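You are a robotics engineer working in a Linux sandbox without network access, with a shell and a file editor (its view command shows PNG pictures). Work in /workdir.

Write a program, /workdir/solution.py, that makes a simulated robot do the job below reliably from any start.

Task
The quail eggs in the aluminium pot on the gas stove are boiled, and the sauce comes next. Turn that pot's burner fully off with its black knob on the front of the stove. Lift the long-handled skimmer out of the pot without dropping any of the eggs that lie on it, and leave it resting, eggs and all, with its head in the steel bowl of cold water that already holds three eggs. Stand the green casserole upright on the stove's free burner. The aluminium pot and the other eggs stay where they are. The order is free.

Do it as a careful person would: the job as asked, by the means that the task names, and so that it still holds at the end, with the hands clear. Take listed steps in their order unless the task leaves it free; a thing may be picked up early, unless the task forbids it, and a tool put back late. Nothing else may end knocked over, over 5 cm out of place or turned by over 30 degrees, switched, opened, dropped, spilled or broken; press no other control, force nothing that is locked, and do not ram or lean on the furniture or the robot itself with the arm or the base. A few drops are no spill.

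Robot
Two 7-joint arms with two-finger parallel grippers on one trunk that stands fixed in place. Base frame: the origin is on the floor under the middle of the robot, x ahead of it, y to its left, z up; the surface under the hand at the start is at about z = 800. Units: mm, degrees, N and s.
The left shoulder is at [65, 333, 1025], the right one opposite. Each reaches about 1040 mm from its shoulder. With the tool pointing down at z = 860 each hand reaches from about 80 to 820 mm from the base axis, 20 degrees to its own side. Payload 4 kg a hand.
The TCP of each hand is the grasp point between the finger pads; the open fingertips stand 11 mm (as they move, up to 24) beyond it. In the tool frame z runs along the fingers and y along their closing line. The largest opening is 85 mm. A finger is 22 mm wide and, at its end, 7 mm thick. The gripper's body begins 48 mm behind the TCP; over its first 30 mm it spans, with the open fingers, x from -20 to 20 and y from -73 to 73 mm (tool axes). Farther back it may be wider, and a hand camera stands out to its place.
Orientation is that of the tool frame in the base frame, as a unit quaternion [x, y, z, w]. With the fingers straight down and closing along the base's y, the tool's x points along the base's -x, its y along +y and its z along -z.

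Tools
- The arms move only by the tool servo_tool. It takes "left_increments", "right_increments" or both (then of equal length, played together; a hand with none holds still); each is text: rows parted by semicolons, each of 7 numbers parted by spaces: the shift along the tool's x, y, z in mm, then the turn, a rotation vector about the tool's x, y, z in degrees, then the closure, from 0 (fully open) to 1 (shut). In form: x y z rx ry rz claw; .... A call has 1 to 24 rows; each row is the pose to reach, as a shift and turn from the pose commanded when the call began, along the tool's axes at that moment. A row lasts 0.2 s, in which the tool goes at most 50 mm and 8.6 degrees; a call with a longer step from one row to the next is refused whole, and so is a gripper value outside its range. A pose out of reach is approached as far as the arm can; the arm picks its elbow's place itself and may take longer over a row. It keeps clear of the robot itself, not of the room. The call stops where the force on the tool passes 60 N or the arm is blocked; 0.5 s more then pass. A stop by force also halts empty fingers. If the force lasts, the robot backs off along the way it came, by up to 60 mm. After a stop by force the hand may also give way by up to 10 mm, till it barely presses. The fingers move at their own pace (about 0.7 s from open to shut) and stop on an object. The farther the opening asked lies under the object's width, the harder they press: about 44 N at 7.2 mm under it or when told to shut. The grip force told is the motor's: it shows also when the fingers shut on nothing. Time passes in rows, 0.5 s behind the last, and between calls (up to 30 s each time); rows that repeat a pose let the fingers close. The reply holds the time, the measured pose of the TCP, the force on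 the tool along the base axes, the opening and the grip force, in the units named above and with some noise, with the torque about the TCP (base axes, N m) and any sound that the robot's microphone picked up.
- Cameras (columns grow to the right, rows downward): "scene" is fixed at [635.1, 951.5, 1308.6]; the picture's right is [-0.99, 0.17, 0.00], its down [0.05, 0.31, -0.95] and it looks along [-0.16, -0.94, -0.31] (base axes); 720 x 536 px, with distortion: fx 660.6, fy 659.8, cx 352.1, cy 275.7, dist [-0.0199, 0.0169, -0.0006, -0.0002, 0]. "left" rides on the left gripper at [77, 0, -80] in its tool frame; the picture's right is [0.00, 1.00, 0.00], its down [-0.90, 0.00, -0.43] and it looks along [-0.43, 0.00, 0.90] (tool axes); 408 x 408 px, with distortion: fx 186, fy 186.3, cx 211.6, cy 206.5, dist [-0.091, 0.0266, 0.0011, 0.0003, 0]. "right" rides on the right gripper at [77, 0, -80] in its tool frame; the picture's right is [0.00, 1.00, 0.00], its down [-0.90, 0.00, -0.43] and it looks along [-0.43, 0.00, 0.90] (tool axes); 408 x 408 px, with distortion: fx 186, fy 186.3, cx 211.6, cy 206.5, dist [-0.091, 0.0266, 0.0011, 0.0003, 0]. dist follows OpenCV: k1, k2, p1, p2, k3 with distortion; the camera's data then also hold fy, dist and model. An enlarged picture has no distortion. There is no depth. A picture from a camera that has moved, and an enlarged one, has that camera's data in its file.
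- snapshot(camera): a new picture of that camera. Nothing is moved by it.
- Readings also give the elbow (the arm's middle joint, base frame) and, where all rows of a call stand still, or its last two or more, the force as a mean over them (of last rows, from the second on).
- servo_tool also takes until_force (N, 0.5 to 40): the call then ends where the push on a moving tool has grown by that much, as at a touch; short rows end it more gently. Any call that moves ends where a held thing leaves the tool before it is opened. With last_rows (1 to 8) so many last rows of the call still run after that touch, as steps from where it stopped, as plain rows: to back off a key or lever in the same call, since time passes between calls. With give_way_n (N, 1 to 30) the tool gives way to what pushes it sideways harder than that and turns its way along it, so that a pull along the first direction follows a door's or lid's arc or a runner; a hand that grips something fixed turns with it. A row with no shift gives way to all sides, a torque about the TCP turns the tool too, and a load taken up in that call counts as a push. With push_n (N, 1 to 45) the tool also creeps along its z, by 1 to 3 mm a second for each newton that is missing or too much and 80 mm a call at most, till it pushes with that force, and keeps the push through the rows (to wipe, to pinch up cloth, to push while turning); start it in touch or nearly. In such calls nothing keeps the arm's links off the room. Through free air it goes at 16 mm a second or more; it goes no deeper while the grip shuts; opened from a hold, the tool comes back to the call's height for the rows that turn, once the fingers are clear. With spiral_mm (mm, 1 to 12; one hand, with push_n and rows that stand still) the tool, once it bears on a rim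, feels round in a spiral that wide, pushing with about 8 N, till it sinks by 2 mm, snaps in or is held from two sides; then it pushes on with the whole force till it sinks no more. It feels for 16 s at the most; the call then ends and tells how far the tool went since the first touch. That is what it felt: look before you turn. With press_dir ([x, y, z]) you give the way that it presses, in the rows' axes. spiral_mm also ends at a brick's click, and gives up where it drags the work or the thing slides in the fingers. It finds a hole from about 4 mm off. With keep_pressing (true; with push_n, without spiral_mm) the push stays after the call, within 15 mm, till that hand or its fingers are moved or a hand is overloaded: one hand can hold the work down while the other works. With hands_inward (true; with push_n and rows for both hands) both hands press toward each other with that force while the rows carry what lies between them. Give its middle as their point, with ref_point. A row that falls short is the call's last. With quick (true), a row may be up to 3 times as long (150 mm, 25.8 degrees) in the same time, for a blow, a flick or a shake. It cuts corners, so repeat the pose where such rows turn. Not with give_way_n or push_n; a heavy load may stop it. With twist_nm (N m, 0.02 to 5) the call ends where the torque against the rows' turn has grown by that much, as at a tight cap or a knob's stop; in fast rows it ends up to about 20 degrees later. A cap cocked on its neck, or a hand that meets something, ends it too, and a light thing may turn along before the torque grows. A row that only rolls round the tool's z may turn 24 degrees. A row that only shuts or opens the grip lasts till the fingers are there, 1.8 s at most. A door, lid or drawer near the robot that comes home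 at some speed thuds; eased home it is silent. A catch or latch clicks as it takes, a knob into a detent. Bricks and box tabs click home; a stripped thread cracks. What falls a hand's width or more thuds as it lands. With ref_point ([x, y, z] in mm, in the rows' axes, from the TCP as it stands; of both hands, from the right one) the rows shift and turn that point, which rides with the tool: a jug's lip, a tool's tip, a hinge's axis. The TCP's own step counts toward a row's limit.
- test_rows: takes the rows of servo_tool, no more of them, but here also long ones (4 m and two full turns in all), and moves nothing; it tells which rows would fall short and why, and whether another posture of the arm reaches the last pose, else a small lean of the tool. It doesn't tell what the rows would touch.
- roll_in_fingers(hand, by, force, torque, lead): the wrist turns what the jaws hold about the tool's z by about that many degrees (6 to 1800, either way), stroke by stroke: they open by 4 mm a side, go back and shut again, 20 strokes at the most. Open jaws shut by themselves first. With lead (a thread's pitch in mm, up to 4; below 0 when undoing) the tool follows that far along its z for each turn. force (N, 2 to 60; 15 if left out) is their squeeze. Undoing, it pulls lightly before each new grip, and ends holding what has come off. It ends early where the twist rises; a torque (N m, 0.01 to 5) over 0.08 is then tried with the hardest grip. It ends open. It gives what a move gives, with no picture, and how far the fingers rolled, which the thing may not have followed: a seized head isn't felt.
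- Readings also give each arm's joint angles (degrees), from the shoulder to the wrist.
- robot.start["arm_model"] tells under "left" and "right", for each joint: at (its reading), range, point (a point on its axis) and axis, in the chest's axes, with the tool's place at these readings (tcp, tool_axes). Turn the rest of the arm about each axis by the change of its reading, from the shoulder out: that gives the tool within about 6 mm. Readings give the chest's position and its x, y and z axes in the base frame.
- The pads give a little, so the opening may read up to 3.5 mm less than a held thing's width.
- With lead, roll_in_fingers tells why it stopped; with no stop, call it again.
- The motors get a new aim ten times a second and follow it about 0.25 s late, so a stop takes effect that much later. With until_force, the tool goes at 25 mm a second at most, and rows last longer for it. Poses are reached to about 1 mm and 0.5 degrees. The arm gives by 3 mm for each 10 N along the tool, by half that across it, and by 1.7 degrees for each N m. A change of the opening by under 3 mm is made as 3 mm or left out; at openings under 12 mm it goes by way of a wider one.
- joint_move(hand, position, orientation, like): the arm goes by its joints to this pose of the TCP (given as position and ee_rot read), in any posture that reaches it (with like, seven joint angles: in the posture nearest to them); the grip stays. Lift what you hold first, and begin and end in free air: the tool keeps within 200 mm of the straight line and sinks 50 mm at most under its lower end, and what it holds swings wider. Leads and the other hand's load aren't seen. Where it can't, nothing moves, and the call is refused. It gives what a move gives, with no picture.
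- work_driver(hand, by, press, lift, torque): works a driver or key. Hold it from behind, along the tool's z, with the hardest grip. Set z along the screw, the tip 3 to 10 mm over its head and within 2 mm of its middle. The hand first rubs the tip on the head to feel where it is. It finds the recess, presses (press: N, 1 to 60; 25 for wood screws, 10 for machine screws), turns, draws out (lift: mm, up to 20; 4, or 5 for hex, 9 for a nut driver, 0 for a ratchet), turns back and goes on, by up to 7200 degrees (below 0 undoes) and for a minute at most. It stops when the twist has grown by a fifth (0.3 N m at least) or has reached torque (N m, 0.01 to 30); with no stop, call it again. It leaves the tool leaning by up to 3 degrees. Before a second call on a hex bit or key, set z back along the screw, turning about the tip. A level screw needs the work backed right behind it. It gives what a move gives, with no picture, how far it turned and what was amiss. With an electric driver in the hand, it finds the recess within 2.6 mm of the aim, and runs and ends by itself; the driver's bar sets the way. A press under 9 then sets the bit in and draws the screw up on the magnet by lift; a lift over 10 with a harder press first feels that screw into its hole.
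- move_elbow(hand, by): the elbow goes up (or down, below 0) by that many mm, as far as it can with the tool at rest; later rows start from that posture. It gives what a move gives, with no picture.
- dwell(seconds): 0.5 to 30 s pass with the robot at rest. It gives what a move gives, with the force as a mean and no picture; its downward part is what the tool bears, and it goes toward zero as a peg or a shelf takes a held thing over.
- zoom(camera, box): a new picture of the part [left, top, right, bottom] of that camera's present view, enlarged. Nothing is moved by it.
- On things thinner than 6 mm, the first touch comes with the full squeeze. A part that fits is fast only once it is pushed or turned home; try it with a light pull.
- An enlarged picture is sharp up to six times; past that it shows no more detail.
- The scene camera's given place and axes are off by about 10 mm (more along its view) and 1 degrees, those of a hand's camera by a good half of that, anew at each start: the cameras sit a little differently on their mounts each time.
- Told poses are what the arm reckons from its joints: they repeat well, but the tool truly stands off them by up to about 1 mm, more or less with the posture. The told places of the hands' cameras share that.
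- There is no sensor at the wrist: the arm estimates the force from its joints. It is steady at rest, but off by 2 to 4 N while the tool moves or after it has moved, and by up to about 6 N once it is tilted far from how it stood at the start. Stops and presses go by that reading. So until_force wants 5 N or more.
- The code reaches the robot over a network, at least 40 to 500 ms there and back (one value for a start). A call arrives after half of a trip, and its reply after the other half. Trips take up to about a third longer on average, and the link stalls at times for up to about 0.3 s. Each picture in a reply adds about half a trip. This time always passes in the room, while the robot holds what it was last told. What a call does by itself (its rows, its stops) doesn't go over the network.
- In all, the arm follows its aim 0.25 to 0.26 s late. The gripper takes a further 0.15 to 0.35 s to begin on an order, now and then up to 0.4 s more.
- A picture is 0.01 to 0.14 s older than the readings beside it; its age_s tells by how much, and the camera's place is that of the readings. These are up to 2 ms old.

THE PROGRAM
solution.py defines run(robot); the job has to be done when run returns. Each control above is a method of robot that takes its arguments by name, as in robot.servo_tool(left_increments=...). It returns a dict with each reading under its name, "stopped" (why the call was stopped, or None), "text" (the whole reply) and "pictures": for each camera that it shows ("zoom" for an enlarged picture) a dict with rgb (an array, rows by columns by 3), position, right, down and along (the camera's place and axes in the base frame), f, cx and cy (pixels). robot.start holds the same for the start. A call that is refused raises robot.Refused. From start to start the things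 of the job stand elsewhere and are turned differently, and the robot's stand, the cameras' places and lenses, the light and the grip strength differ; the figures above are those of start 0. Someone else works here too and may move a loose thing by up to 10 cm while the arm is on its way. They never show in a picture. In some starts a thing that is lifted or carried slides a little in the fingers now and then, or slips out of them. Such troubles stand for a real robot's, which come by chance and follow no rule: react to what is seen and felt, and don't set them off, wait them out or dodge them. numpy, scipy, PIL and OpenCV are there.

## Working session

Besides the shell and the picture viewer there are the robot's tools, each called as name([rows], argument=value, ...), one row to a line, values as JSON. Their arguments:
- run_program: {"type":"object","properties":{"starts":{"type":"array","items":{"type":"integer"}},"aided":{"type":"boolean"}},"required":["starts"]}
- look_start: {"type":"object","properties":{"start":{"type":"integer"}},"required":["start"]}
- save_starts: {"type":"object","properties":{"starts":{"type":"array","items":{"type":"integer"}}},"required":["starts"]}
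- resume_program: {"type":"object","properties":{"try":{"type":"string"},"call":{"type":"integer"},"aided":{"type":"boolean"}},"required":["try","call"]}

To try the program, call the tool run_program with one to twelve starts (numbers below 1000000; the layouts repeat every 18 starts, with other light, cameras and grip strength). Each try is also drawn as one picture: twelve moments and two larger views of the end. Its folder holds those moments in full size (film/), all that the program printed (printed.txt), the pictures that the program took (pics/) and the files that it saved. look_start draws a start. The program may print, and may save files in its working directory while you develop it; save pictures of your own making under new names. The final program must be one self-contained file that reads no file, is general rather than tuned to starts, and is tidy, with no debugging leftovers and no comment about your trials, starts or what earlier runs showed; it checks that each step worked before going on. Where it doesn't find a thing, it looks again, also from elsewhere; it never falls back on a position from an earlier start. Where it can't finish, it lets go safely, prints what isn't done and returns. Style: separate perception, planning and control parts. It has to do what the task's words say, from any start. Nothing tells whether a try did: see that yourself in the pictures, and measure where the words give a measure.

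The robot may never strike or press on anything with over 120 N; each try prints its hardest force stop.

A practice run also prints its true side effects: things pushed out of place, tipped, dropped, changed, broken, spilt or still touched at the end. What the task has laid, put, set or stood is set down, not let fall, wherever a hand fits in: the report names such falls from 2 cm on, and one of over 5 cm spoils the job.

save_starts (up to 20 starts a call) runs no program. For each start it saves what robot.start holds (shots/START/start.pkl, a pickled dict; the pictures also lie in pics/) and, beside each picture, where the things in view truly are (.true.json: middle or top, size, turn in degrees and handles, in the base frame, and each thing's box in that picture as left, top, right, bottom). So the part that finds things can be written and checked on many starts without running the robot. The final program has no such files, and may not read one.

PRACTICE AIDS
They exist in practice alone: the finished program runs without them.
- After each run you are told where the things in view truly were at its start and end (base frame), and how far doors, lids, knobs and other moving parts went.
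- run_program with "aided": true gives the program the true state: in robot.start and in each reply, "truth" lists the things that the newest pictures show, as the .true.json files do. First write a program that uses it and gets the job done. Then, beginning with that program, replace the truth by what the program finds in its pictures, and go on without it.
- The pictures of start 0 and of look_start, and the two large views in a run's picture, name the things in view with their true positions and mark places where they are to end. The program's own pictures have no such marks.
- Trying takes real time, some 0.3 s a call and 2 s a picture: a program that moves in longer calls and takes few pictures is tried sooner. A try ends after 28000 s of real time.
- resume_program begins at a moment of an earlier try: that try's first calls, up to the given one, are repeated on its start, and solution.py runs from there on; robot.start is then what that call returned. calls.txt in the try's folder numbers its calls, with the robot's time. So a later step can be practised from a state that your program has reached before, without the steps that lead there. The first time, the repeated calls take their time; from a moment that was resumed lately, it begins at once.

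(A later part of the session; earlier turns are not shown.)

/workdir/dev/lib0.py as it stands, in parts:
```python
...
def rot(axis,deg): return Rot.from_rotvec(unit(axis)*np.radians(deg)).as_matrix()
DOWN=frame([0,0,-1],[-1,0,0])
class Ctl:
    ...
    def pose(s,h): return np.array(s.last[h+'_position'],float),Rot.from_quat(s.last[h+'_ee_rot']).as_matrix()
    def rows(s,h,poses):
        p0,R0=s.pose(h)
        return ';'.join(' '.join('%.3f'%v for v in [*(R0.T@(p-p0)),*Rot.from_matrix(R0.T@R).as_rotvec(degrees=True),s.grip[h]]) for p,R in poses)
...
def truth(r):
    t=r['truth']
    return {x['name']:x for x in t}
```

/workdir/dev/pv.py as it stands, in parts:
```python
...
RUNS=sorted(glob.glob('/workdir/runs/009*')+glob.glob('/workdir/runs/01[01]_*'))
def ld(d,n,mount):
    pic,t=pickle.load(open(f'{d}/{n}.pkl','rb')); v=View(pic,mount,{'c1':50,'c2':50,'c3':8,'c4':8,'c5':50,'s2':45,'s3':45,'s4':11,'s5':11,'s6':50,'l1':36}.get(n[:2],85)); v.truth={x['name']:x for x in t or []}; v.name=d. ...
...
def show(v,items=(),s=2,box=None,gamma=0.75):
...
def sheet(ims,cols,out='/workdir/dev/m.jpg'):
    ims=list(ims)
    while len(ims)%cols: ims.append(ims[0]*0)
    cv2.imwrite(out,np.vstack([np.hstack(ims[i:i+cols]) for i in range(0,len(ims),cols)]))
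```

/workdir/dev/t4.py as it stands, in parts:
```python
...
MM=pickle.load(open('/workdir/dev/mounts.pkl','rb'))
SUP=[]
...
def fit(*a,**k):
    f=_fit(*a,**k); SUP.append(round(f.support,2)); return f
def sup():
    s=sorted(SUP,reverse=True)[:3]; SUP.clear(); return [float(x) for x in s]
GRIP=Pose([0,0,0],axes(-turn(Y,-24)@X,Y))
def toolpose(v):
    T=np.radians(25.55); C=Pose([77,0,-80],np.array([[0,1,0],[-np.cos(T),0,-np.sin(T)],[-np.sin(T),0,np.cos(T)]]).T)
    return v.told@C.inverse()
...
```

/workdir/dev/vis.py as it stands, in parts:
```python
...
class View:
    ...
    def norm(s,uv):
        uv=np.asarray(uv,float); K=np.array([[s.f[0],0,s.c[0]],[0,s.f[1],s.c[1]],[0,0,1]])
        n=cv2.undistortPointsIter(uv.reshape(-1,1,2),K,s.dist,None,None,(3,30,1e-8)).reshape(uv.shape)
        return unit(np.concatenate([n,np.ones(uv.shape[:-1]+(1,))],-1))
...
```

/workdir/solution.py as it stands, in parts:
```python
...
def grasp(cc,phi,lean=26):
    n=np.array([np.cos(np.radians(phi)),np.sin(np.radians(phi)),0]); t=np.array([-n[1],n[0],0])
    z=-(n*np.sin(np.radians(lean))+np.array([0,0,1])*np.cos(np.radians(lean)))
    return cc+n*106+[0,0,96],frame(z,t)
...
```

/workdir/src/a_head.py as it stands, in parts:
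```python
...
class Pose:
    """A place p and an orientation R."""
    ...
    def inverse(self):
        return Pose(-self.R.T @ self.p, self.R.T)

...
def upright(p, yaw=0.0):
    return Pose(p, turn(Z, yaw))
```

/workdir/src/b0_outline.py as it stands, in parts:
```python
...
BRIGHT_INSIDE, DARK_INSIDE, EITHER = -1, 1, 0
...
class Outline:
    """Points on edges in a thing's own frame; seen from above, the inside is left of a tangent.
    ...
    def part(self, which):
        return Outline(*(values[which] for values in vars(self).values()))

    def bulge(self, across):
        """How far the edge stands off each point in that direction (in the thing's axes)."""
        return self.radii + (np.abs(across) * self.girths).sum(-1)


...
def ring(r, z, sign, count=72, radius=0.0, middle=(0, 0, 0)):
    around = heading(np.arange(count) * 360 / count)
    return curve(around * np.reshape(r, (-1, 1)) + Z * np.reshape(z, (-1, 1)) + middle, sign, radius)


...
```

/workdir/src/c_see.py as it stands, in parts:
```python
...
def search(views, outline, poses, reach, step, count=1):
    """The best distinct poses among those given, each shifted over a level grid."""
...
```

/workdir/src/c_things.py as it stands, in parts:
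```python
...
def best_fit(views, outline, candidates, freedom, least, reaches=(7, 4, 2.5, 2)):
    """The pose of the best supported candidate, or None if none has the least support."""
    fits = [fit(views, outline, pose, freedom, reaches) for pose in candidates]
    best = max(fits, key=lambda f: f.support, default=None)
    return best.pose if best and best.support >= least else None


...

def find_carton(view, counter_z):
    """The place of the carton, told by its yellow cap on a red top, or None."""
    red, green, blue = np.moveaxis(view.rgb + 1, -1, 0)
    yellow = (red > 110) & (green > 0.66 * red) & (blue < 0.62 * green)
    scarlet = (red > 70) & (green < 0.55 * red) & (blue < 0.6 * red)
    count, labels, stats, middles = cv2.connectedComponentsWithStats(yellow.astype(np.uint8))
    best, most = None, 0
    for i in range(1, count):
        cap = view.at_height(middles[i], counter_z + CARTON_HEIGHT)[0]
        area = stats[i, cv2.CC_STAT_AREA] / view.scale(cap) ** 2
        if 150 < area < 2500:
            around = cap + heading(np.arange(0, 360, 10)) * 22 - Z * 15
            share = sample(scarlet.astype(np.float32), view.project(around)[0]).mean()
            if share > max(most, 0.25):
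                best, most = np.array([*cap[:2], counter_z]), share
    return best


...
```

View /workdir/dev/m.jpg

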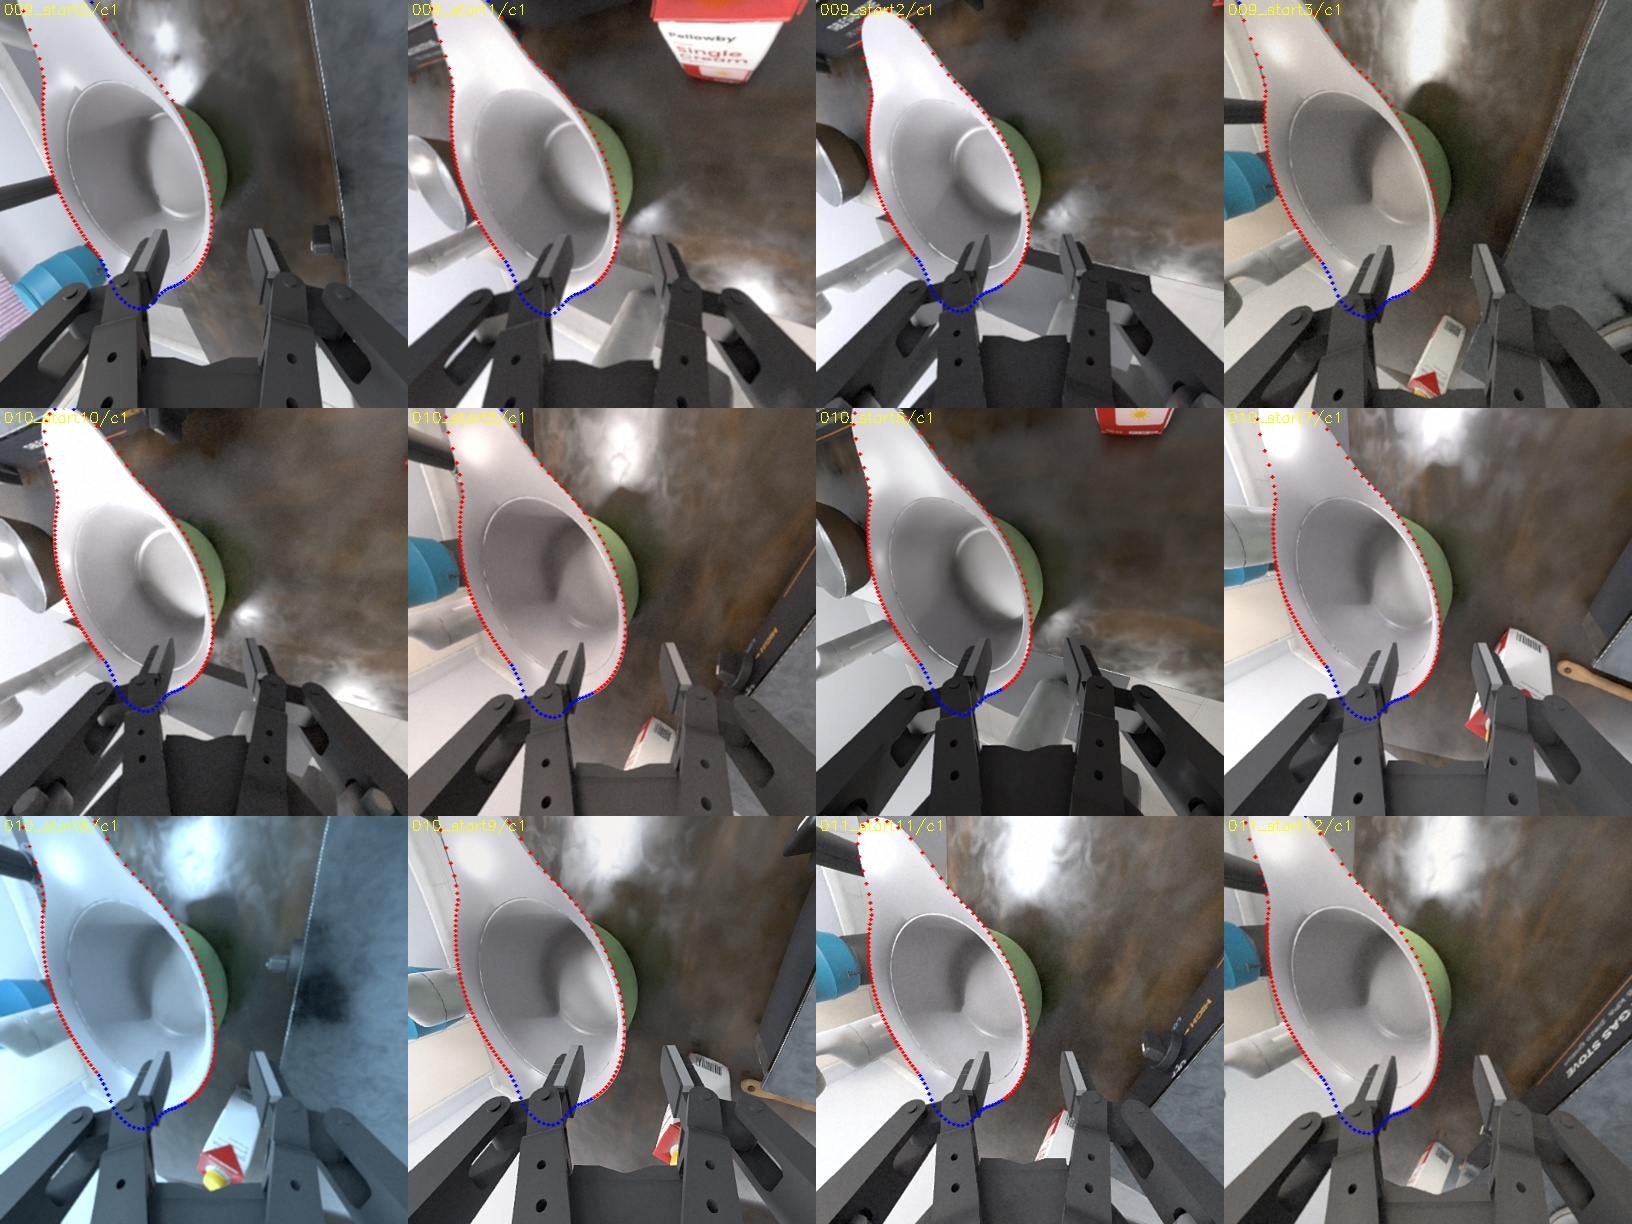

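```bash
cd /workdir; python - <<'E'
import re
s=open('src/b0_outline.py').read()
s=s.replace('''    def bulge(self, across):''','''    def either_way(self):
        return Outline(self.points, self.tangents, self.radii, self.girths, self.signs * EITHER)

    def bulge(self, across):''')
open('src/b0_outline.py','w').write(s)
E
cat > dev/t6.py <<'E'
__name__='x'; exec(open('/workdir/dev/t4.py').read())
rng=np.random.default_rng(0)
def find_casserole(view, around, reach):
    poses = [upright(around, yaw) for yaw in range(0, 180, 12)]
    o=CASSEROLE.part(slice(0, None, 2))
    candidates = search([view], o, poses, reach, 6, 2)+search([view], o.either_way(), poses, reach, 6, 2)
    return [fit([view], CASSEROLE.either_way(), c, [15, 15, 1, 0, 0, 12], (10, 6, 4, 2.5)) for c in candidates]
for d in RUNS:
    m=MM[d]; out=[d[-7:]]
    for n in('c0','c1','c2','c5'):
        if not os.path.exists(f'{d}/{n}.pkl'): continue
        v=ld(d,n,m); t=v.truth['green casserole']; c=np.array(t['centre'])-[0,0,65]; t0=time.time()
        fs=find_casserole(v,c+[33,-41,0],120)
        e=[np.linalg.norm(f.pose.p-c) for f in fs]
        f=fit([v], CASSEROLE.either_way(), upright(c+[2,-3,0],t['yaw']+2), [15, 15, 1, 0, 0, 12], (10, 6, 4, 2.5))
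        out+=['|',n,'T%.2f'%max([f.support for f,x in zip(fs,e) if x<5],default=0),'F%.2f'%max([f.support for f,x in zip(fs,e) if x>=5],default=0),'L%.2f e%.1f'%(f.support,np.linalg.norm(f.pose.p-c))]
    print(*out,round(time.time()-t0,1))
E
python dev/t6.py
```

```text
_start0 | c0 T0.98 F0.53 L0.98 e0.6 | c1 T0.94 F0.51 L0.95 e2.0 | c2 T0.85 F0.62 L0.85 e3.6 | c5 T0.99 F0.90 L0.99 e3.4 1.4
_start1 | c0 T0.85 F0.39 L0.85 e0.6 | c1 T0.90 F0.37 L0.89 e1.5 | c2 T0.71 F0.56 L0.62 e2.0 | c5 T0.95 F0.43 L0.95 e2.2 1.6
_start2 | c0 T0.94 F0.40 L0.94 e0.9 | c1 T0.98 F0.49 L0.98 e1.4 | c2 T0.88 F0.73 L0.90 e1.8 | c5 T0.96 F0.48 L0.96 e2.4 1.6
_start3 | c0 T0.99 F0.44 L0.99 e0.8 | c1 T0.93 F0.42 L0.93 e2.4 | c2 T0.62 F0.52 L0.73 e4.1 1.5
start10 | c0 T0.87 F0.55 L0.87 e2.0 | c1 T0.98 F0.55 L0.98 e1.2 | c2 T0.85 F0.73 L0.85 e2.7 | c5 T0.94 F0.40 L0.94 e1.9 1.7
_start5 | c0 T0.89 F0.31 L0.89 e0.8 | c1 T0.89 F0.38 L0.89 e1.7 | c2 T0.88 F0.60 L0.83 e3.0 | c5 T0.93 F0.55 L0.93 e1.2 1.6
_start6 | c0 T0.90 F0.40 L0.90 e1.2 | c1 T0.99 F0.51 L0.99 e0.7 | c2 T0.77 F0.62 L0.77 e1.7 | c5 T0.95 F0.41 L0.95 e0.8 1.5
_start7 | c0 T0.98 F0.38 L0.98 e0.9 | c1 T0.89 F0.50 L0.89 e1.1 | c2 T0.83 F0.79 L0.85 e1.1 | c5 T0.96 F0.59 L0.95 e1.9 1.5
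_start8 | c0 T0.97 F0.39 L0.98 e0.9 | c1 T0.90 F0.45 L0.90 e2.7 | c2 T0.77 F0.56 L0.77 e3.5 | c5 T0.96 F0.41 L0.96 e1.8 1.5
_start9 | c0 T0.99 F0.42 L0.99 e0.9 | c1 T0.94 F0.37 L0.95 e2.0 | c2 T0.88 F0.69 L0.85 e2.3 | c5 T0.95 F0.47 L0.95 e0.9 1.7
start11 | c0 T0.98 F0.46 L0.98 e1.1 | c1 T0.93 F0.45 L0.95 e0.6 | c2 T0.98 F0.62 L0.94 e1.2 | c5 T0.96 F0.50 L0.96 e1.9 1.7
start12 | c0 T0.96 F0.35 L0.96 e1.5 | c1 T0.97 F0.58 L0.97 e2.3 | c2 T0.77 F0.35 L0.79 e1.9 | c5 T0.87 F0.54 L0.87 e2.4 1.6
start13 | c0 T0.98 F0.36 L0.98 e1.2 | c1 T0.91 F0.40 L0.90 e3.2 | c2 T0.88 F0.90 L0.90 e4.6 | c5 T0.94 F0.63 L0.94 e2.0 1.7
start14 | c0 T0.95 F0.33 L0.95 e0.8 | c1 T0.93 F0.47 L0.92 e1.4 | c2 T0.00 F0.76 L0.96 e0.8 | c5 T0.92 F0.53 L0.92 e0.5 1.5
start15 | c0 T0.93 F0.52 L0.93 e1.5 | c1 T0.89 F0.58 L0.89 e1.3 | c2 T0.92 F0.70 L0.90 e1.9 | c5 T0.96 F0.51 L0.96 e2.3 1.5
start16 | c0 T0.85 F0.36 L0.85 e0.9 | c1 T0.92 F0.40 L0.92 e1.0 | c2 T0.98 F0.67 L0.98 e1.7 | c5 T0.97 F0.57 L0.97 e1.9 1.5
start17 | c0 T0.93 F0.51 L0.93 e1.7 | c1 T0.99 F0.47 L0.99 e2.1 | c2 T0.62 F0.56 L0.67 e2.2 | c5 T0.98 F0.40 L0.98 e1.1 1.5
start18 | c0 T0.94 F0.50 L0.93 e1.7 | c1 T0.94 F0.61 L0.94 e2.9 | c2 T0.85 F0.33 L0.85 e2.8 | c5 T0.95 F0.56 L0.94 e2.3 1.5
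start21 | c0 T0.98 F0.39 L0.98 e1.9 | c1 T0.89 F0.43 L0.91 e1.9 | c2 T0.69 F0.58 L0.65 e2.3 | c5 T0.97 F0.47 L0.97 e1.8 1.4
start22 | c0 T0.95 F0.33 L0.95 e1.1 | c1 T0.93 F0.45 L0.92 e0.9 | c2 T0.88 F0.29 L0.92 e1.6 | c5 T0.92 F0.53 L0.92 e2.9 1.4
```

```bash
cd /workdir; python - <<'E'
s=open('src/c_things.py').read()
a=s.index('def find_casserole'); b=s.index('def find_carton')
s=s[:a]+'''def find_outline(view, outline, poses, reach, step, freedom, least, keep=lambda pose: True):
    """Searches for a bright rim and then for any rim, and fits the best candidates."""
    sparse = outline.part(slice(0, None, 2))
    candidates = [pose for shape in (sparse, sparse.either_way())
                  for pose in search([view], shape, poses, reach, step, 3) if keep(pose)]
    return best_fit([view], outline.either_way(), candidates, freedom, least, (10, 6, 4, 2.5))


def find_casserole(view, around, reach):
    """The casserole, standing at the height of the given place and within reach of it."""
    poses = [upright(around, yaw) for yaw in range(0, 180, 12)]
    return find_outline(view, CASSEROLE, poses, reach, 7, [15, 15, 1, 0, 0, 12], 0.74)


def find_bowl(view, around, reach, casserole=None):
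    """The bowl within reach of the given place; the casserole's rim is not taken for it."""
    def clear(pose):
        return casserole is None or np.linalg.norm((pose.p - casserole.p)[:2]) > 150
    return find_outline(view, BOWL, [upright(around)], reach, 4, [10, 10, 1.5, 0.7, 0.7, 0], 0.7, clear)


'''+s[b:]
open('src/c_things.py','w').write(s)
E
cat > dev/t6.py <<'E'
__name__='x'; exec(open('/workdir/dev/t4.py').read())
ims=[]
for d in RUNS[:3]+RUNS[4:7]:
    m=MM[d]
    for n in ('s5','s5z','l5z'):
        v=ld(d,n,m if n[0]=='s' else np.zeros(6)); 
        if n=='s5': e=toolpose(v)@GRIP.inverse(); b=upright(np.array(v.truth['steel bowl']['centre'])-[0,0,43])
        im=show(v,[(HEAD,e),(BOWL,b)],s=1)
        ims.append(cv2.resize(im,(320,320)))
sheet(ims,6)
E
python dev/t6.py
```

```text
(no output)
```

View /workdir/dev/m.jpg

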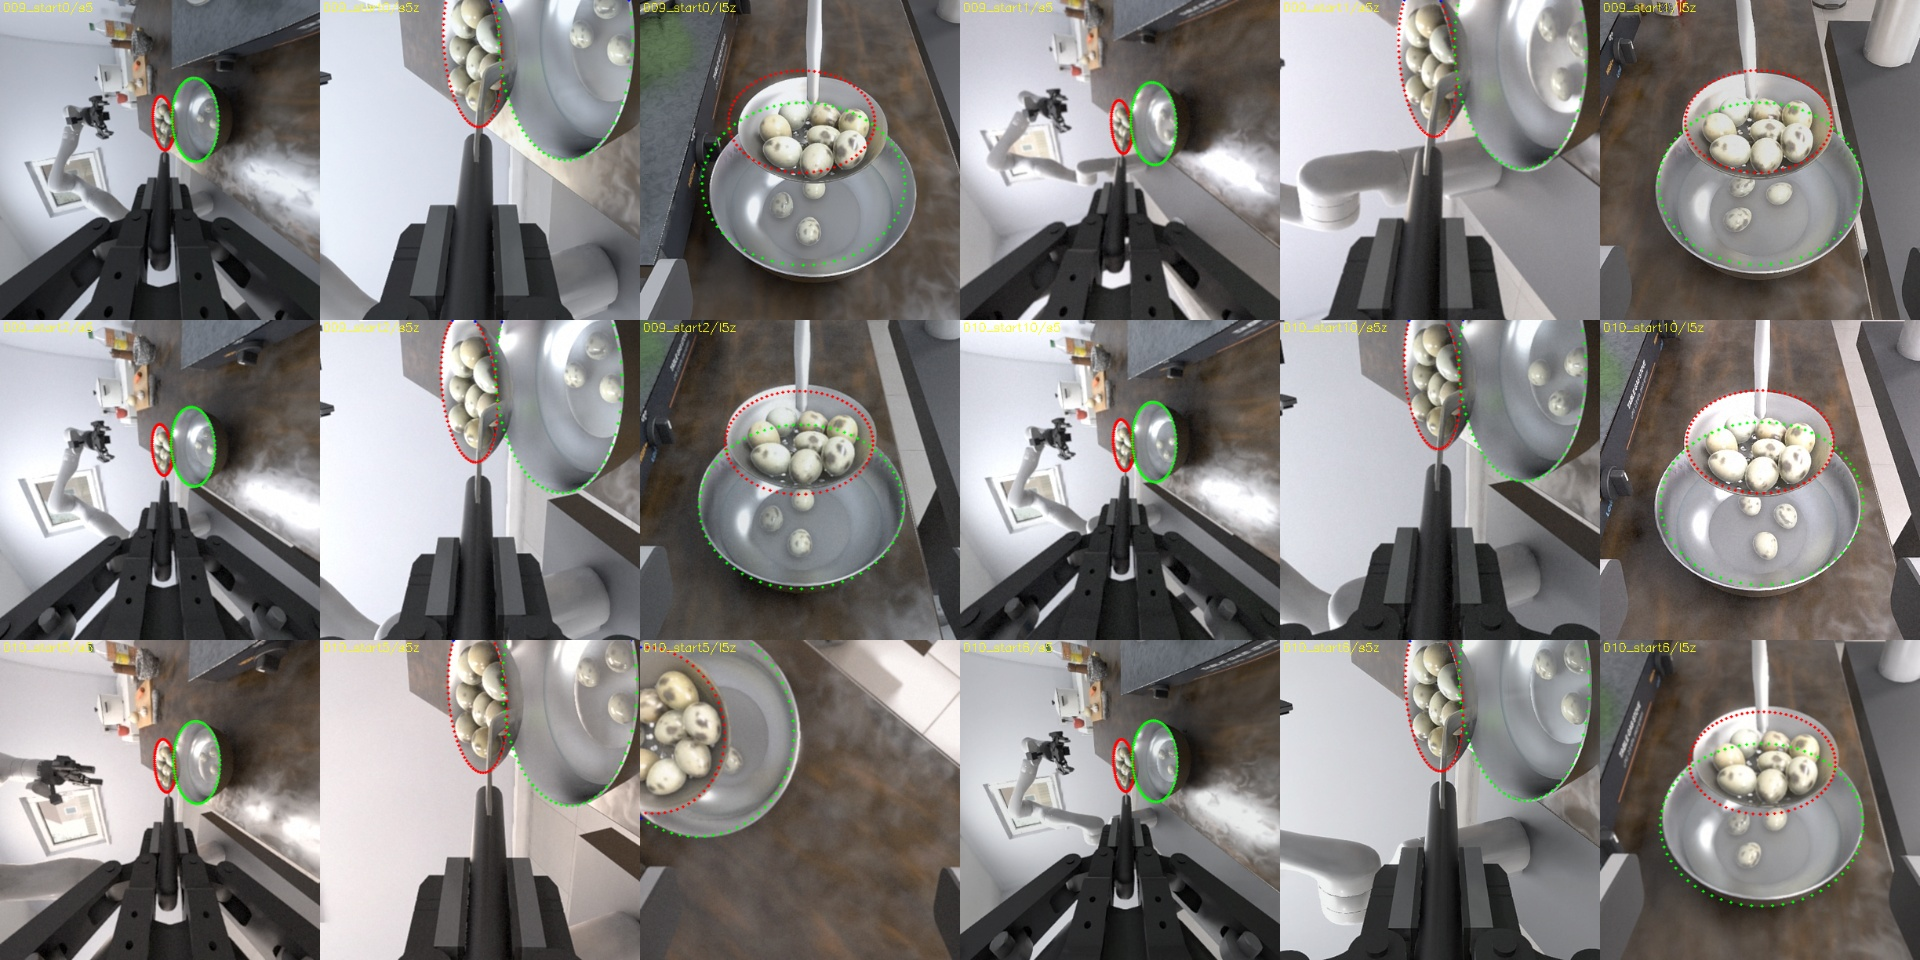

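```bash
cd /workdir; cat > dev/t6.py <<'E'
__name__='x'; exec(open('/workdir/dev/t4.py').read())
RING=ring(62.5, 0, EITHER, radius=0.5)
def find_head(view, expected):
    poses=[Pose(expected+Z*dz) for dz in (-16,0,16)]
    c=search([view],RING,poses,56,3,5)
    return [fit([view],RING,p,[15,15,15,3,3,0],(7,4,2.5,2)) for p in c]
for d in RUNS:
    if not os.path.exists(d+'/l5z.pkl'): continue
    m=MM[d]; z=np.zeros(6); out=[d[-7:]]
    r=ld(d,'s5',m); e=toolpose(r)@GRIP.inverse(); b=np.array(r.truth['steel bowl']['centre'])-[0,0,43]
    w=ld(d,'l2',z); p=find_bowl(w,b+[50,-70,0],130); out+=['wide',p and p.p-b,sup()]
    v=ld(d,'l5z',z); t0=time.time()
    f=fit([v],BOWL.either_way(),upright(p.p),[10,10,10,1,1,0],(7,4,2.5,2)); out+=['zoom',f.pose.p-b,round(f.support,2)]
    hs=find_head(v,e.at(HEAD_MIDDLE)+[25,18,-9]); hs.sort(key=lambda f:-f.support); SUP.clear()
    out+=['head',(hs[0].pose.p-f.pose.p)-(e.at(HEAD_MIDDLE)-b),round(hs[0].pose.tilt,1),round(hs[0].support,2),max([round(h.support,2) for h in hs if np.linalg.norm(h.pose.p-hs[0].pose.p)>5],default=0),round(time.time()-t0,1)]
    print(*out)
E
python dev/t6.py
```

```text
_start0 wide [-8.5 10.7  1.6] [1.0, 1.0, 0.47] zoom [-9.6 10.8  1. ] 0.78 head [ 0.3 -1.6 -0.1] 1.0 0.93 0.71 0.3
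_start1 wide [1.3 7.7 2.1] [0.99, 0.99, 0.69] zoom [0.6 9.4 3.4] 0.79 head [-0.1 -1.   1.3] 1.3 0.94 0.76 0.3Traceback (most recent call last):
  File "/workdir/dev/t6.py", line 13, in <module>
    f=fit([v],BOWL.either_way(),upright(p.p),[10,10,10,1,1,0],(7,4,2.5,2)); out+=['zoom',f.pose.p-b,round(f.support,2)]
                                        ^^^
AttributeError: 'NoneType' object has no attribute 'p'
```

```bash
cd /workdir; sed -i 's/upright(p.p),\[10,10,10/upright(p.p if p else b),[10,10,10/' dev/t6.py; python dev/t6.py
```

```text
_start0 wide [-8.5 10.7  1.6] [1.0, 1.0, 0.47] zoom [-9.6 10.8  1. ] 0.78 head [ 0.3 -1.6 -0.1] 1.0 0.93 0.71 0.3
_start1 wide [1.3 7.7 2.1] [0.99, 0.99, 0.69] zoom [0.6 9.4 3.4] 0.79 head [-0.1 -1.   1.3] 1.3 0.94 0.76 0.3
_start2 wide None [0.67, 0.62, 0.44] zoom [-0.1  1.4  7.4] 0.78 head [-1.8 -1.7  0.7] 0.7 0.89 0.74 0.3
start10 wide [4.9 5.4 1.8] [1.0, 1.0, 0.41] zoom [4.4 6.4 2.3] 0.77 head [-3.  -2.3  0.2] 1.0 0.9 0.71 0.3
_start5 wide [-3.3  5.3  1.3] [1.0, 1.0, 0.47] zoom [-3.4  5.1 -0.5] 1.0 head [  4.8  -9.5 -18.6] 0.1 0.92 0.73 0.2
_start6 wide [-0.9 -6.   2.7] [0.94, 0.94, 0.71] zoom [-1.3 -5.2  2.9] 0.76 head [-1.6  0.9  0.5] 0.4 0.88 0.76 0.3
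_start7 wide [ 3.1 -1.2  2.8] [0.79, 0.67, 0.62] zoom [1.4 3.3 6. ] 0.76 head [-1.7 -0.6 -0.3] 0.6 0.94 0.76 0.3
_start8 wide [-4.2  2.3 -0.5] [0.97, 0.97, 0.97] zoom [-5.1  0.1 -4.2] 0.71 head [ 0.2 -2.4 -0.2] 1.0 0.89 0.74 0.3
_start9 wide [ 3.   2.4 -0.2] [1.0, 1.0, 0.48] zoom [ 2.3  0.8 -3.2] 0.81 head [-0.9 -1.   0.7] 0.1 0.93 0.71 0.3
start11 wide None [0.68, 0.58, 0.51] zoom [3.1 5.4 7.9] 0.84 head [ 0.1 -3.1  1.5] 0.7 0.89 0.69 0.3
start12 wide [-5.3  1.9  2. ] [1.0, 1.0, 0.76] zoom [-6.6  2.9  0.8] 0.79 head [ 4.  -2.2 -0.1] 1.2 0.89 0.67 0.3
start13 wide [8.  5.5 1. ] [1.0, 1.0, 0.44] zoom [ 7.3  5.5 -0.2] 0.77 head [-1.8 -1.5  0.3] 0.7 0.96 0.75 0.3
start14 wide [2.1 1.6 2. ] [0.99, 0.99, 0.99] zoom [1.  3.  2.3] 0.77 head [-2.3 -0.3  1.2] 0.7 0.85 0.78 0.3
start15 wide [ 3.  -3.4  2.5] [0.99, 0.99, 0.67] zoom [ 1.7 -1.1  3.5] 0.76 head [ 2.6 -3.7 -0.2] 0.3 0.86 0.75 0.3
start16 wide [3.6 6.4 2.1] [0.93, 0.93, 0.93] zoom [2.7 8.7 3.2] 0.74 head [ 0.6 -4.2 -0. ] 1.5 0.92 0.75 0.3
start17 wide [-5.4  5.   1.8] [1.0, 1.0, 0.78] zoom [-6.4  5.9  1.7] 0.74 head [ 1.3  0.5 -1.3] 0.9 0.97 0.76 0.3
start18 wide [ 0.3 -5.5  2.8] [0.72, 0.69, 0.69] zoom [-1.3 -2.8  5.6] 0.81 head [ 2.3 -1.4 -0.7] 0.6 0.88 0.69 0.3
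start21 wide [1.2 0.5 2.3] [0.99, 0.99, 0.46] zoom [0.5 1.5 3. ] 0.76 head [-1.6 -1.7  0.1] 0.9 0.9 0.82 0.3
start22 wide None [0.65, 0.65, 0.62] zoom [-2.4  1.   6.6] 0.82 head [ 0.1 -1.5  0.1] 0.1 0.9 0.76 0.3
```

```bash
cd /workdir; cat > dev/e8.py <<'E'
def run(robot):
    c=Ctl(robot)
    R=DOWN@rot([0,0,1],-50)
    r=robot.joint_move(hand='left',position=[380,480,1180],orientation=Rot.from_matrix(R).as_quat().tolist(),like=[-25,0,0,75,0,100,130])
    print(r['t'],r['left_position'],r['left_joint angles'],r['stopped'],r['text'][:60],[l for l in r['text'].split('\n') if not l.startswith(('left_','right_','chest','t:'))]); c.last=r
    h='right'
    for poses in ([(np.array([420,-60,1190.]),DOWN)],[grasp(np.array([339,-126,800+z]),ph) for z,ph in((190,7),(0,7),(125,7),(185,7),(185,-60))],[(np.array([420,-60,1190.]),DOWN),(np.array([1300,-60,1190.]),DOWN),(np.array([420,-60,1190.]),DOWN@rot([0,0,1],60)),(np.array([420,-60,1190.]),DOWN@rot([0,0,1],-60))]):
        r=robot.test_rows(right_increments=c.rows(h,poses)); print({k:v for k,v in r.items() if k!='pictures'})
    r=robot.snapshot(camera='left'); print(list(r), r['text'][:300])
    print([ (k,type(v).__name__) for k,v in robot.start.items()])
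E
cat dev/lib0.py dev/e8.py > solution.py
```

```text
(no output)
```

run_program(starts=[5], aided=true)

```text
start 5: the program crashed; ended at 16 s after 1 calls; force stops 0; side effects: none; picture: runs/012_start5/film.png
truly, at the start (base frame, mm): left burner knob middle [589.0, 200.0, 851.0], turned to 100.0 degrees (shut 0.0, open 160.0); skimmer middle [785.0, 113.0, 1042.0], turned -121.0 degrees; steel bowl middle [408.0, 340.0, 843.0], turned -115.0 degrees; green casserole middle [372.0, -154.0, 865.0], turned -80.0 degrees; right burner top [815.0, -168.0, 928.0], turned -90.0 degrees; right burner knob middle [589.0, -168.0, 851.0], turned to 0.0 degrees (shut 0.0, open 160.0); lid middle [560.0, -400.0, 931.0], turned -100.0 degrees
truly, at the end (base frame, mm): left burner knob middle [589.0, 200.0, 851.0], turned to 100.0 degrees (shut 0.0, open 160.0); skimmer middle [785.0, 113.0, 1042.0], turned -121.0 degrees; steel bowl middle [408.0, 340.0, 843.0], turned -115.0 degrees; green casserole middle [372.0, -154.0, 865.0], turned -80.0 degrees; right burner top [815.0, -168.0, 928.0], turned -90.0 degrees; right burner knob middle [589.0, -168.0, 851.0], turned to 0.0 degrees (shut 0.0, open 160.0); lid middle [560.0, -400.0, 931.0], turned -100.0 degrees
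truly, parts that move: left burner knob turns from 0 (shut) to 160 (open) degrees: 100 at the start, 100 to 100 on the way, 100 at the end; right burner knob turns from 0 (shut) to 160 (open) degrees: 0 at the start, 0 to 0 on the way, 0 at the end
16.3 [379.5, 479.4, 1179.8] [-41.0, 6.5, -18.3, 75.5, 2.0, 98.3, 153.0] None t: 16.3
left_position: [379.5, 479.4, 1179.8]
left_ee_rot: [ []
Traceback (most recent call last):
  File "solution.py", line 57, in run
    for poses in ([(np.array([420,-60,1190.]),DOWN)],[grasp(np.array([339,-126,800+z]),ph) for z,ph in((190,7),(0,7),(125,7),(185,7),(185,-60))],[(np.array([420,-60,1190.]),DOWN),(np.array([1300,-60,1190.]),DOWN),(np.array([420,-60,1190.]),DOWN@rot([0,0,1],60)),(np.array([420,-60,1190.]),DOWN@rot([0,0,1],-60))]):
                                                      ^^^^^
NameError: name 'grasp' is not defined
```

```bash
cd /workdir; sed -n 8,22p runs/011_start12/dbg.txt | cut -c1-220; cat dev/e7.py | sed -n '/^def grasp/,/^def run/p' | head -n -1 > dev/g.py; cat dev/lib0.py dev/g.py dev/e8.py > solution.py; python dev/mont.py 2>&1 | tail -1; cat dev/mont.py
```

```text
left at [ 526.3  205.7 1051.9] err 1.0 0.2 F [-1.3, 2.2, -0.5] M [-0.41, -0.11, 0.03] w 36.0 0.1 J [32.2, 25.1, 28.2, 75.4, -11.8, 82.3, 175.4]
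left at [526.2 206.5 920.7] err 0.6 0.1 F [-0.1, 0.6, 0.8] M [-0.04, -0.02, 0.08] w 36.0 0.0 J [27.8, 30.6, 20.3, 90.9, -11.9, 60.5, 175.8]
   # 21 servo_tool 37.9 left burner knob [[539.0, 200.0, 851.0], None, None, 21.9]
left at [526.6 206.4 856.7] err 0.8 0.3 F [-1.5, 0.2, 1.6] M [-0.16, -0.08, 0.01] w 36.0 0.0 J [12.3, 35.3, -3.9, 94.8, 3.2, 49.9, 162.6]
   # 22 servo_tool 39.5 left burner knob [[539.0, 200.0, 851.0], None, None, 16.0]
left at [525.5 199.5 857.5] err 0.9 0.4 F [0.9, 3.7, 0.1] M [-0.44, 0.18, -0.19] w 22.0 0.0 J [13.0, 35.3, -3.9, 94.8, 3.1, 50.0, 161.5]
   # 23 servo_tool 41.7 left burner knob [[539.0, 200.0, 851.0], None, None, 0.4]
left grip 10.8 15.9 [0.5, 4.6, 1.8] [-0.42, 0.05, -0.2]
   # 24 servo_tool 43.6 left burner knob [[539.0, 200.0, 851.0], None, None, -0.0]
left at [525.4 199.8 857.9] err 1.1 1.3 F [-3.4, 8.9, 3.2] M [-1.46, -0.04, -0.25] w 12.4 18.6 J [15.6, 35.7, -2.5, 93.9, 5.3, 51.3, 158.8]
left grip 30.0 0.0 [-0.3, 2.1, 0.1] [-0.32, 0.12, -0.15]
left at [527.4 194.5 999.5] err 5.9 1.8 F [-0.6, 1.3, -2.0] M [-0.28, 0.15, -0.04] w 30.0 0.0 J [13.9, 26.8, -5.2, 80.3, 4.3, 73.5, 160.2]
left at [ 350.6  480.8 1152. ] err 2.2 0.3 F [0.3, 1.1, -1.8] M [-0.23, 0.01, 0.03] w 85.2 0.0 J [-92.8, 10.7, -78.0, 83.9, 10.6, 93.6, 175.9]
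right at [ 501.5  -22.3 1067.2] err 8.1 10.9 F [2.0, 1.0, 0.9] M [0.1, 0.2, 0.09] w 85.2 0.1 J [23.7, 50.6, -16.7, 29.5, -2.4, 117.6, 67.1]
right at [457.3 -33.8 957.9] err 1.2 0.4 F [3.2, -0.8, 1.2] M [0.25, 0.3, -0.22] w 50.0 0.1 J [26.7, 50.3, -15.5, 52.0, 3.0, 103.5, 68.9]
IndexError: list index out of range
import sys,cv2,numpy as np,os
out=sys.argv[1]; cols=int(sys.argv[2]); h=int(sys.argv[3]); fs=sys.argv[4:]
ims=[]
for f in fs:
    im=cv2.imread(f)
    if im is None: print('missing',f); continue
    s=h/max(im.shape[:2]); im=cv2.resize(im,None,fx=s,fy=s,interpolation=cv2.INTER_CUBIC if s>1 else cv2.INTER_AREA)
    c=np.zeros((h,h,3),np.uint8); c[:im.shape[0],:im.shape[1]]=im[:h,:h]
    cv2.putText(c,'/'.join(f.split('/')[-2:])[-34:],(3,14),0,0.45,(0,255,255),1); ims.append(c)
while len(ims)%cols: ims.append(np.zeros((h,h,3),np.uint8))
cv2.imwrite(out,np.vstack([np.hstack(ims[i:i+cols]) for i in range(0,len(ims),cols)]))
```

run_program(starts=[5], aided=true)

```text
start 5: the program ran to its end; ended at 17 s after 5 calls; force stops 0; side effects: none; picture: runs/013_start5/film.png
truly, at the start (base frame, mm): left burner knob middle [589.0, 200.0, 851.0], turned to 100.0 degrees (shut 0.0, open 160.0); skimmer middle [785.0, 113.0, 1042.0], turned -121.0 degrees; steel bowl middle [408.0, 340.0, 843.0], turned -115.0 degrees; green casserole middle [372.0, -154.0, 865.0], turned -80.0 degrees; right burner top [815.0, -168.0, 928.0], turned -90.0 degrees; right burner knob middle [589.0, -168.0, 851.0], turned to 0.0 degrees (shut 0.0, open 160.0); lid middle [560.0, -400.0, 931.0], turned -100.0 degrees
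truly, at the end (base frame, mm): left burner knob middle [589.0, 200.0, 851.0], turned to 100.0 degrees (shut 0.0, open 160.0); skimmer middle [785.0, 113.0, 1042.0], turned -121.0 degrees; steel bowl middle [408.0, 340.0, 843.0], turned -115.0 degrees; green casserole middle [372.0, -154.0, 865.0], turned -80.0 degrees; right burner top [815.0, -168.0, 928.0], turned -90.0 degrees; right burner knob middle [589.0, -168.0, 851.0], turned to 0.0 degrees (shut 0.0, open 160.0); lid middle [560.0, -400.0, 931.0], turned -100.0 degrees
truly, parts that move: left burner knob turns from 0 (shut) to 160 (open) degrees: 100 at the start, 100 to 100 on the way, 100 at the end; right burner knob turns from 0 (shut) to 160 (open) degrees: 0 at the start, 0 to 0 on the way, 0 at the end
168.0, 851.0]], 'moves': 'turns', 'axis': [-1.0, 0.0, 0.0], 'pivot': [598.0, -168.0, 851.0], 'now': 0.0, 'shut_open': [0.0, 160.0]}, {'name': 'lid', 'centre': [560.0, -400.0, 931.0], 'size': [27.0, 27.0, 11.0], 'yaw': -100.0, 'tilt': 0, 'foot_top_z': [925.0, 936.0]}]}
{'stopped': None, 'text': 'right hand would fall short: row 2, 3 (row 2: joint 6 at its end (1 is at the shoulder); short by 768.0 mm and 0.0 degrees; another posture of the arm reaches the last pose)', 'right hand would fall short': 'row 2, 3 (row 2: joint 6 at its end (1 is at the shoulder); short by 768.0 mm and 0.0 degrees; another posture of the arm reaches the last pose)', 'truth': [{'name': 'left burner knob', 'centre': [589.0, 200.0, 851.0], 'handles': [[581.0, 200.0, 851.0]], 'moves': 'turns', 'axis': [-1.0, 0.0, 0.0], 'pivot': [599.0, 200.0, 851.0], 'now': 100.0, 'shut_open': [0.0, 160.0]}, {'name': 'skimmer', 'centre': [785.0, 113.0, 1042.0], 'size': [357.0, 126.0, 155.0], 'yaw': -121.0, 'tilt': 3, 'foot_top_z': [956.0,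 1128.0]}, {'name': 'steel bowl', 'centre': [408.0, 340.0, 843.0], 'size': [210.0, 205.0, 86.0], 'yaw': -115.0, 'tilt': 0, 'foot_top_z': [800.0, 886.0]}, {'name': 'green casserole', 'centre': [372.0, -154.0, 865.0], 'size': [316.0, 230.0, 131.0], 'yaw': -80.0, 'tilt': 0, 'foot_top_z': [800.0, 931.0], 'handles': [[347.0, -16.0, 920.0], [397.0, -292.0, 920.0]]}, {'name': 'right burner', 'top': [815.0, -168.0, 928.0], 'size': [220.0, 220.0], 'yaw': -90.0}, {'name': 'right burner knob', 'centre': [589.0, -168.0, 851.0], 'handles': [[581.0, -168.0, 851.0]], 'moves': 'turns', 'axis': [-1.0, 0.0, 0.0], 'pivot': [598.0, -168.0, 851.0], 'now': 0.0, 'shut_open': [0.0, 160.0]}, {'name': 'lid', 'centre': [560.0, -400.0, 931.0], 'size': [27.0, 27.0, 11.0], 'yaw': -100.0, 'tilt': 0, 'foot_top_z': [925.0, 936.0]}]}
['stopped', 'text', 'taken', 'truth', 'pictures'] taken
[('stopped', 'NoneType'), ('text', 'str'), ('t', 'float'), ('left_position', 'list'), ('left_ee_rot', 'list'), ('left_force', 'list'), ('left_moment', 'list'), ('left_gripper_width', 'float'), ('left_grasp_force', 'float'), ('left_joint angles', 'list'), ('left_elbow', 'list'), ('right_position', 'list'), ('right_ee_rot', 'list'), ('right_force', 'list'), ('right_moment', 'list'), ('right_gripper_width', 'float'), ('right_grasp_force', 'float'), ('right_joint angles', 'list'), ('right_elbow', 'list'), ('chest position', 'list'), ('chest axes', 'list'), ('truth', 'list'), ('pictures', 'dict'), ('arm_model', 'dict')]
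```

```bash
cd /workdir; sed "s/'truth':.*//" runs/013_start5/printed.txt | cut -c1-600 | head; grep -h "^left at" runs/01[01]_*/dbg.txt | awk '{print}' | grep -E "85[5-8]\.[0-9]? ?\] " | grep "w 36" | cut -c1-170
```

```text
16.3 [379.5, 479.4, 1179.8] [-41.0, 6.5, -18.3, 75.5, 2.0, 98.3, 153.0] None t: 16.3
left_position: [379.5, 479.4, 1179.8]
left_ee_rot: [ []
{'stopped': None, 'text': 'every row is in reach', 'every row is in reach': '', 
{'stopped': None, 'text': 'every row is in reach', 'every row is in reach': '', 
{'stopped': None, 'text': 'right hand would fall short: row 2, 3 (row 2: joint 6 at its end (1 is at the shoulder); short by 768.0 mm and 0.0 degrees; another posture of the arm reaches the last pose)', 'right hand would fall short': 'row 2, 3 (row 2: joint 6 at its end (1 is at the shoulder); short by 768.0 mm and 0.0 degrees; another posture of the arm reaches the last pose)', 
['stopped', 'text', 'taken', 'truth', 'pictures'] taken
[('stopped', 'NoneType'), ('text', 'str'), ('t', 'float'), ('left_position', 'list'), ('left_ee_rot', 'list'), ('left_force', 'list'), ('left_moment', 'list'), ('left_gripper_width', 'float'), ('left_grasp_force', 'float'), ('left_joint angles', 'list'), ('left_elbow', 'list'), ('right_position', 'list'), ('right_ee_rot', 'list'), ('right_force', 'list'), ('right_moment', 'list'), ('right_gripper_width', 'float'), ('right_grasp_force', 'float'), ('right_joint angles', 'list'), ('right_elbow', 'list'), ('chest position', 'list'), ('chest axes', 'list'), ('truth', 'list'), ('pictures', 'dict'), 
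left at [526.6 206.4 856.7] err 0.8 0.3 F [-1.5, 0.2, 1.6] M [-0.16, -0.08, 0.01] w 36.0 0.0 J [12.3, 35.3, -3.9, 94.8, 3.2, 49.9, 162.6]
left at [524.7 205.5 855.9] err 1.8 0.2 F [-1.3, -0.4, 0.1] M [0.3, -0.03, 0.16] w 36.0 0.0 J [12.1, 35.2, -4.3, 95.3, 3.4, 49.5, 162.1]
left at [525.9 256.2 857.6] err 0.6 0.3 F [2.6, -1.2, 1.6] M [0.24, 0.33, -0.15] w 36.0 0.0 J [153.7, -45.2, 125.5, 98.7, 42.6, 59.0, 136.6]
left at [525.7 156.4 856.9] err 0.5 0.3 F [-0.7, 1.4, 2.4] M [-0.33, -0.07, 0.03] w 36.0 0.5 J [23.5, 36.5, 5.2, 92.3, -4.0, 51.2, 163.1]
left at [526.1 206.1 857. ] err 0.1 0.3 F [0.1, -1.6, -0.3] M [0.16, -0.11, 0.14] w 36.0 0.0 J [12.2, 35.3, -3.6, 94.9, 2.4, 50.0, 163.3]
left at [525.9 156.6 856.8] err 0.6 0.3 F [1.5, 0.4, 0.6] M [-0.3, 0.44, 0.14] w 36.1 0.4 J [-12.4, 52.6, -61.1, 90.6, 49.4, 67.0, 120.2]
left at [526.2 256.3 856.9] err 0.4 0.1 F [0.6, 0.2, 0.2] M [-0.06, 0.04, 0.03] w 36.3 0.0 J [150.9, -49.0, 118.6, 98.6, 48.0, 62.9, 131.8]
left at [525.5 205.6 856.5] err 0.8 0.3 F [-0.3, 0.4, 0.1] M [0.12, 0.1, -0.11] w 36.5 0.2 J [-18.3, 50.0, -59.0, 94.0, 47.0, 63.8, 126.5]
```

```bash
cd /workdir; python dev/mont.py dev/m.jpg 4 400 runs/011_start1{2,3}/{s2z,s6,lend,v6}.png; grep -A12 "l6z\|err" runs/011_start12/dbg.txt | tail -16 | cut -c1-200
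```

```text
right at [407.9  83.3 957.5] err 0.8 0.5 F [2.1, -1.3, -0.3] M [-0.8, 0.09, 0.22] w 11.2 22.9 J [6.6, 42.6, -16.4, 123.0, -103.4, 59.6, 77.0]
   # 75 zoom None skimmer [[412.0, 233.0, 923.0], -91.0, 8, None]
   # 76 servo_tool 153.4 skimmer [[412.0, 233.0, 910.0], -91.0, 12, None]
right at [407.8  81.9 934.9] err 0.5 0.4 F [2.2, 2.2, 0.5] M [-0.98, 0.14, 0.21] w 11.2 22.6 J [5.3, 49.5, -17.0, 123.5, -105.5, 63.6, 85.7]
   # 77 servo_tool 154.9 skimmer [[411.0, 233.0, 905.0], -91.0, 12, None]
right at [406.5  81.7 931.2] err 1.0 0.2 F [1.5, 0.7, -0.2] M [-0.97, 0.07, 0.02] w 11.2 23.3 J [5.5, 49.6, -16.9, 123.6, -105.7, 63.3, 86.0]
   # 78 servo_tool 156.4 skimmer [[412.0, 233.0, 900.0], -91.0, 12, None]
right at [408.   81.7 926.3] err 0.8 0.2 F [-0.9, 1.1, 1.4] M [-1.08, 0.15, -0.16] w 11.2 22.4 J [5.5, 50.5, -16.7, 123.3, -105.6, 63.5, 86.5]
   # 79 servo_tool 158.6 skimmer [[412.0, 233.0, 897.0], -91.0, 10, None]
right grip 20.8 0.2 [1.0, 1.7, 2.6] [-0.38, 0.07, 0.05]
   # 80 servo_tool 160.1 skimmer [[412.0, 234.0, 897.0], -91.0, 9, None]
right grip 34.8 0.2 [0.8, 1.7, 2.6] [-0.39, 0.07, 0.03]
   # 81 servo_tool 161.8 skimmer [[412.0, 234.0, 897.0], -91.0, 7, None]
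right grip 50.0 0.1 [0.8, 1.6, 2.3] [-0.37, 0.07, 0.05]
   # 82 servo_tool 164.7 skimmer [[412.0, 235.0, 897.0], -90.0, 7, None]
right at [405.9 -16.5 946.4] err 0.9 0.1 F [1.1, 1.6, 2.8] M [-0.39, 0.16, 0.11] w 50.0 0.1 J [-6.8, 45.8, -11.5, 127.3, -90.0, 69.5, 82.5]
```

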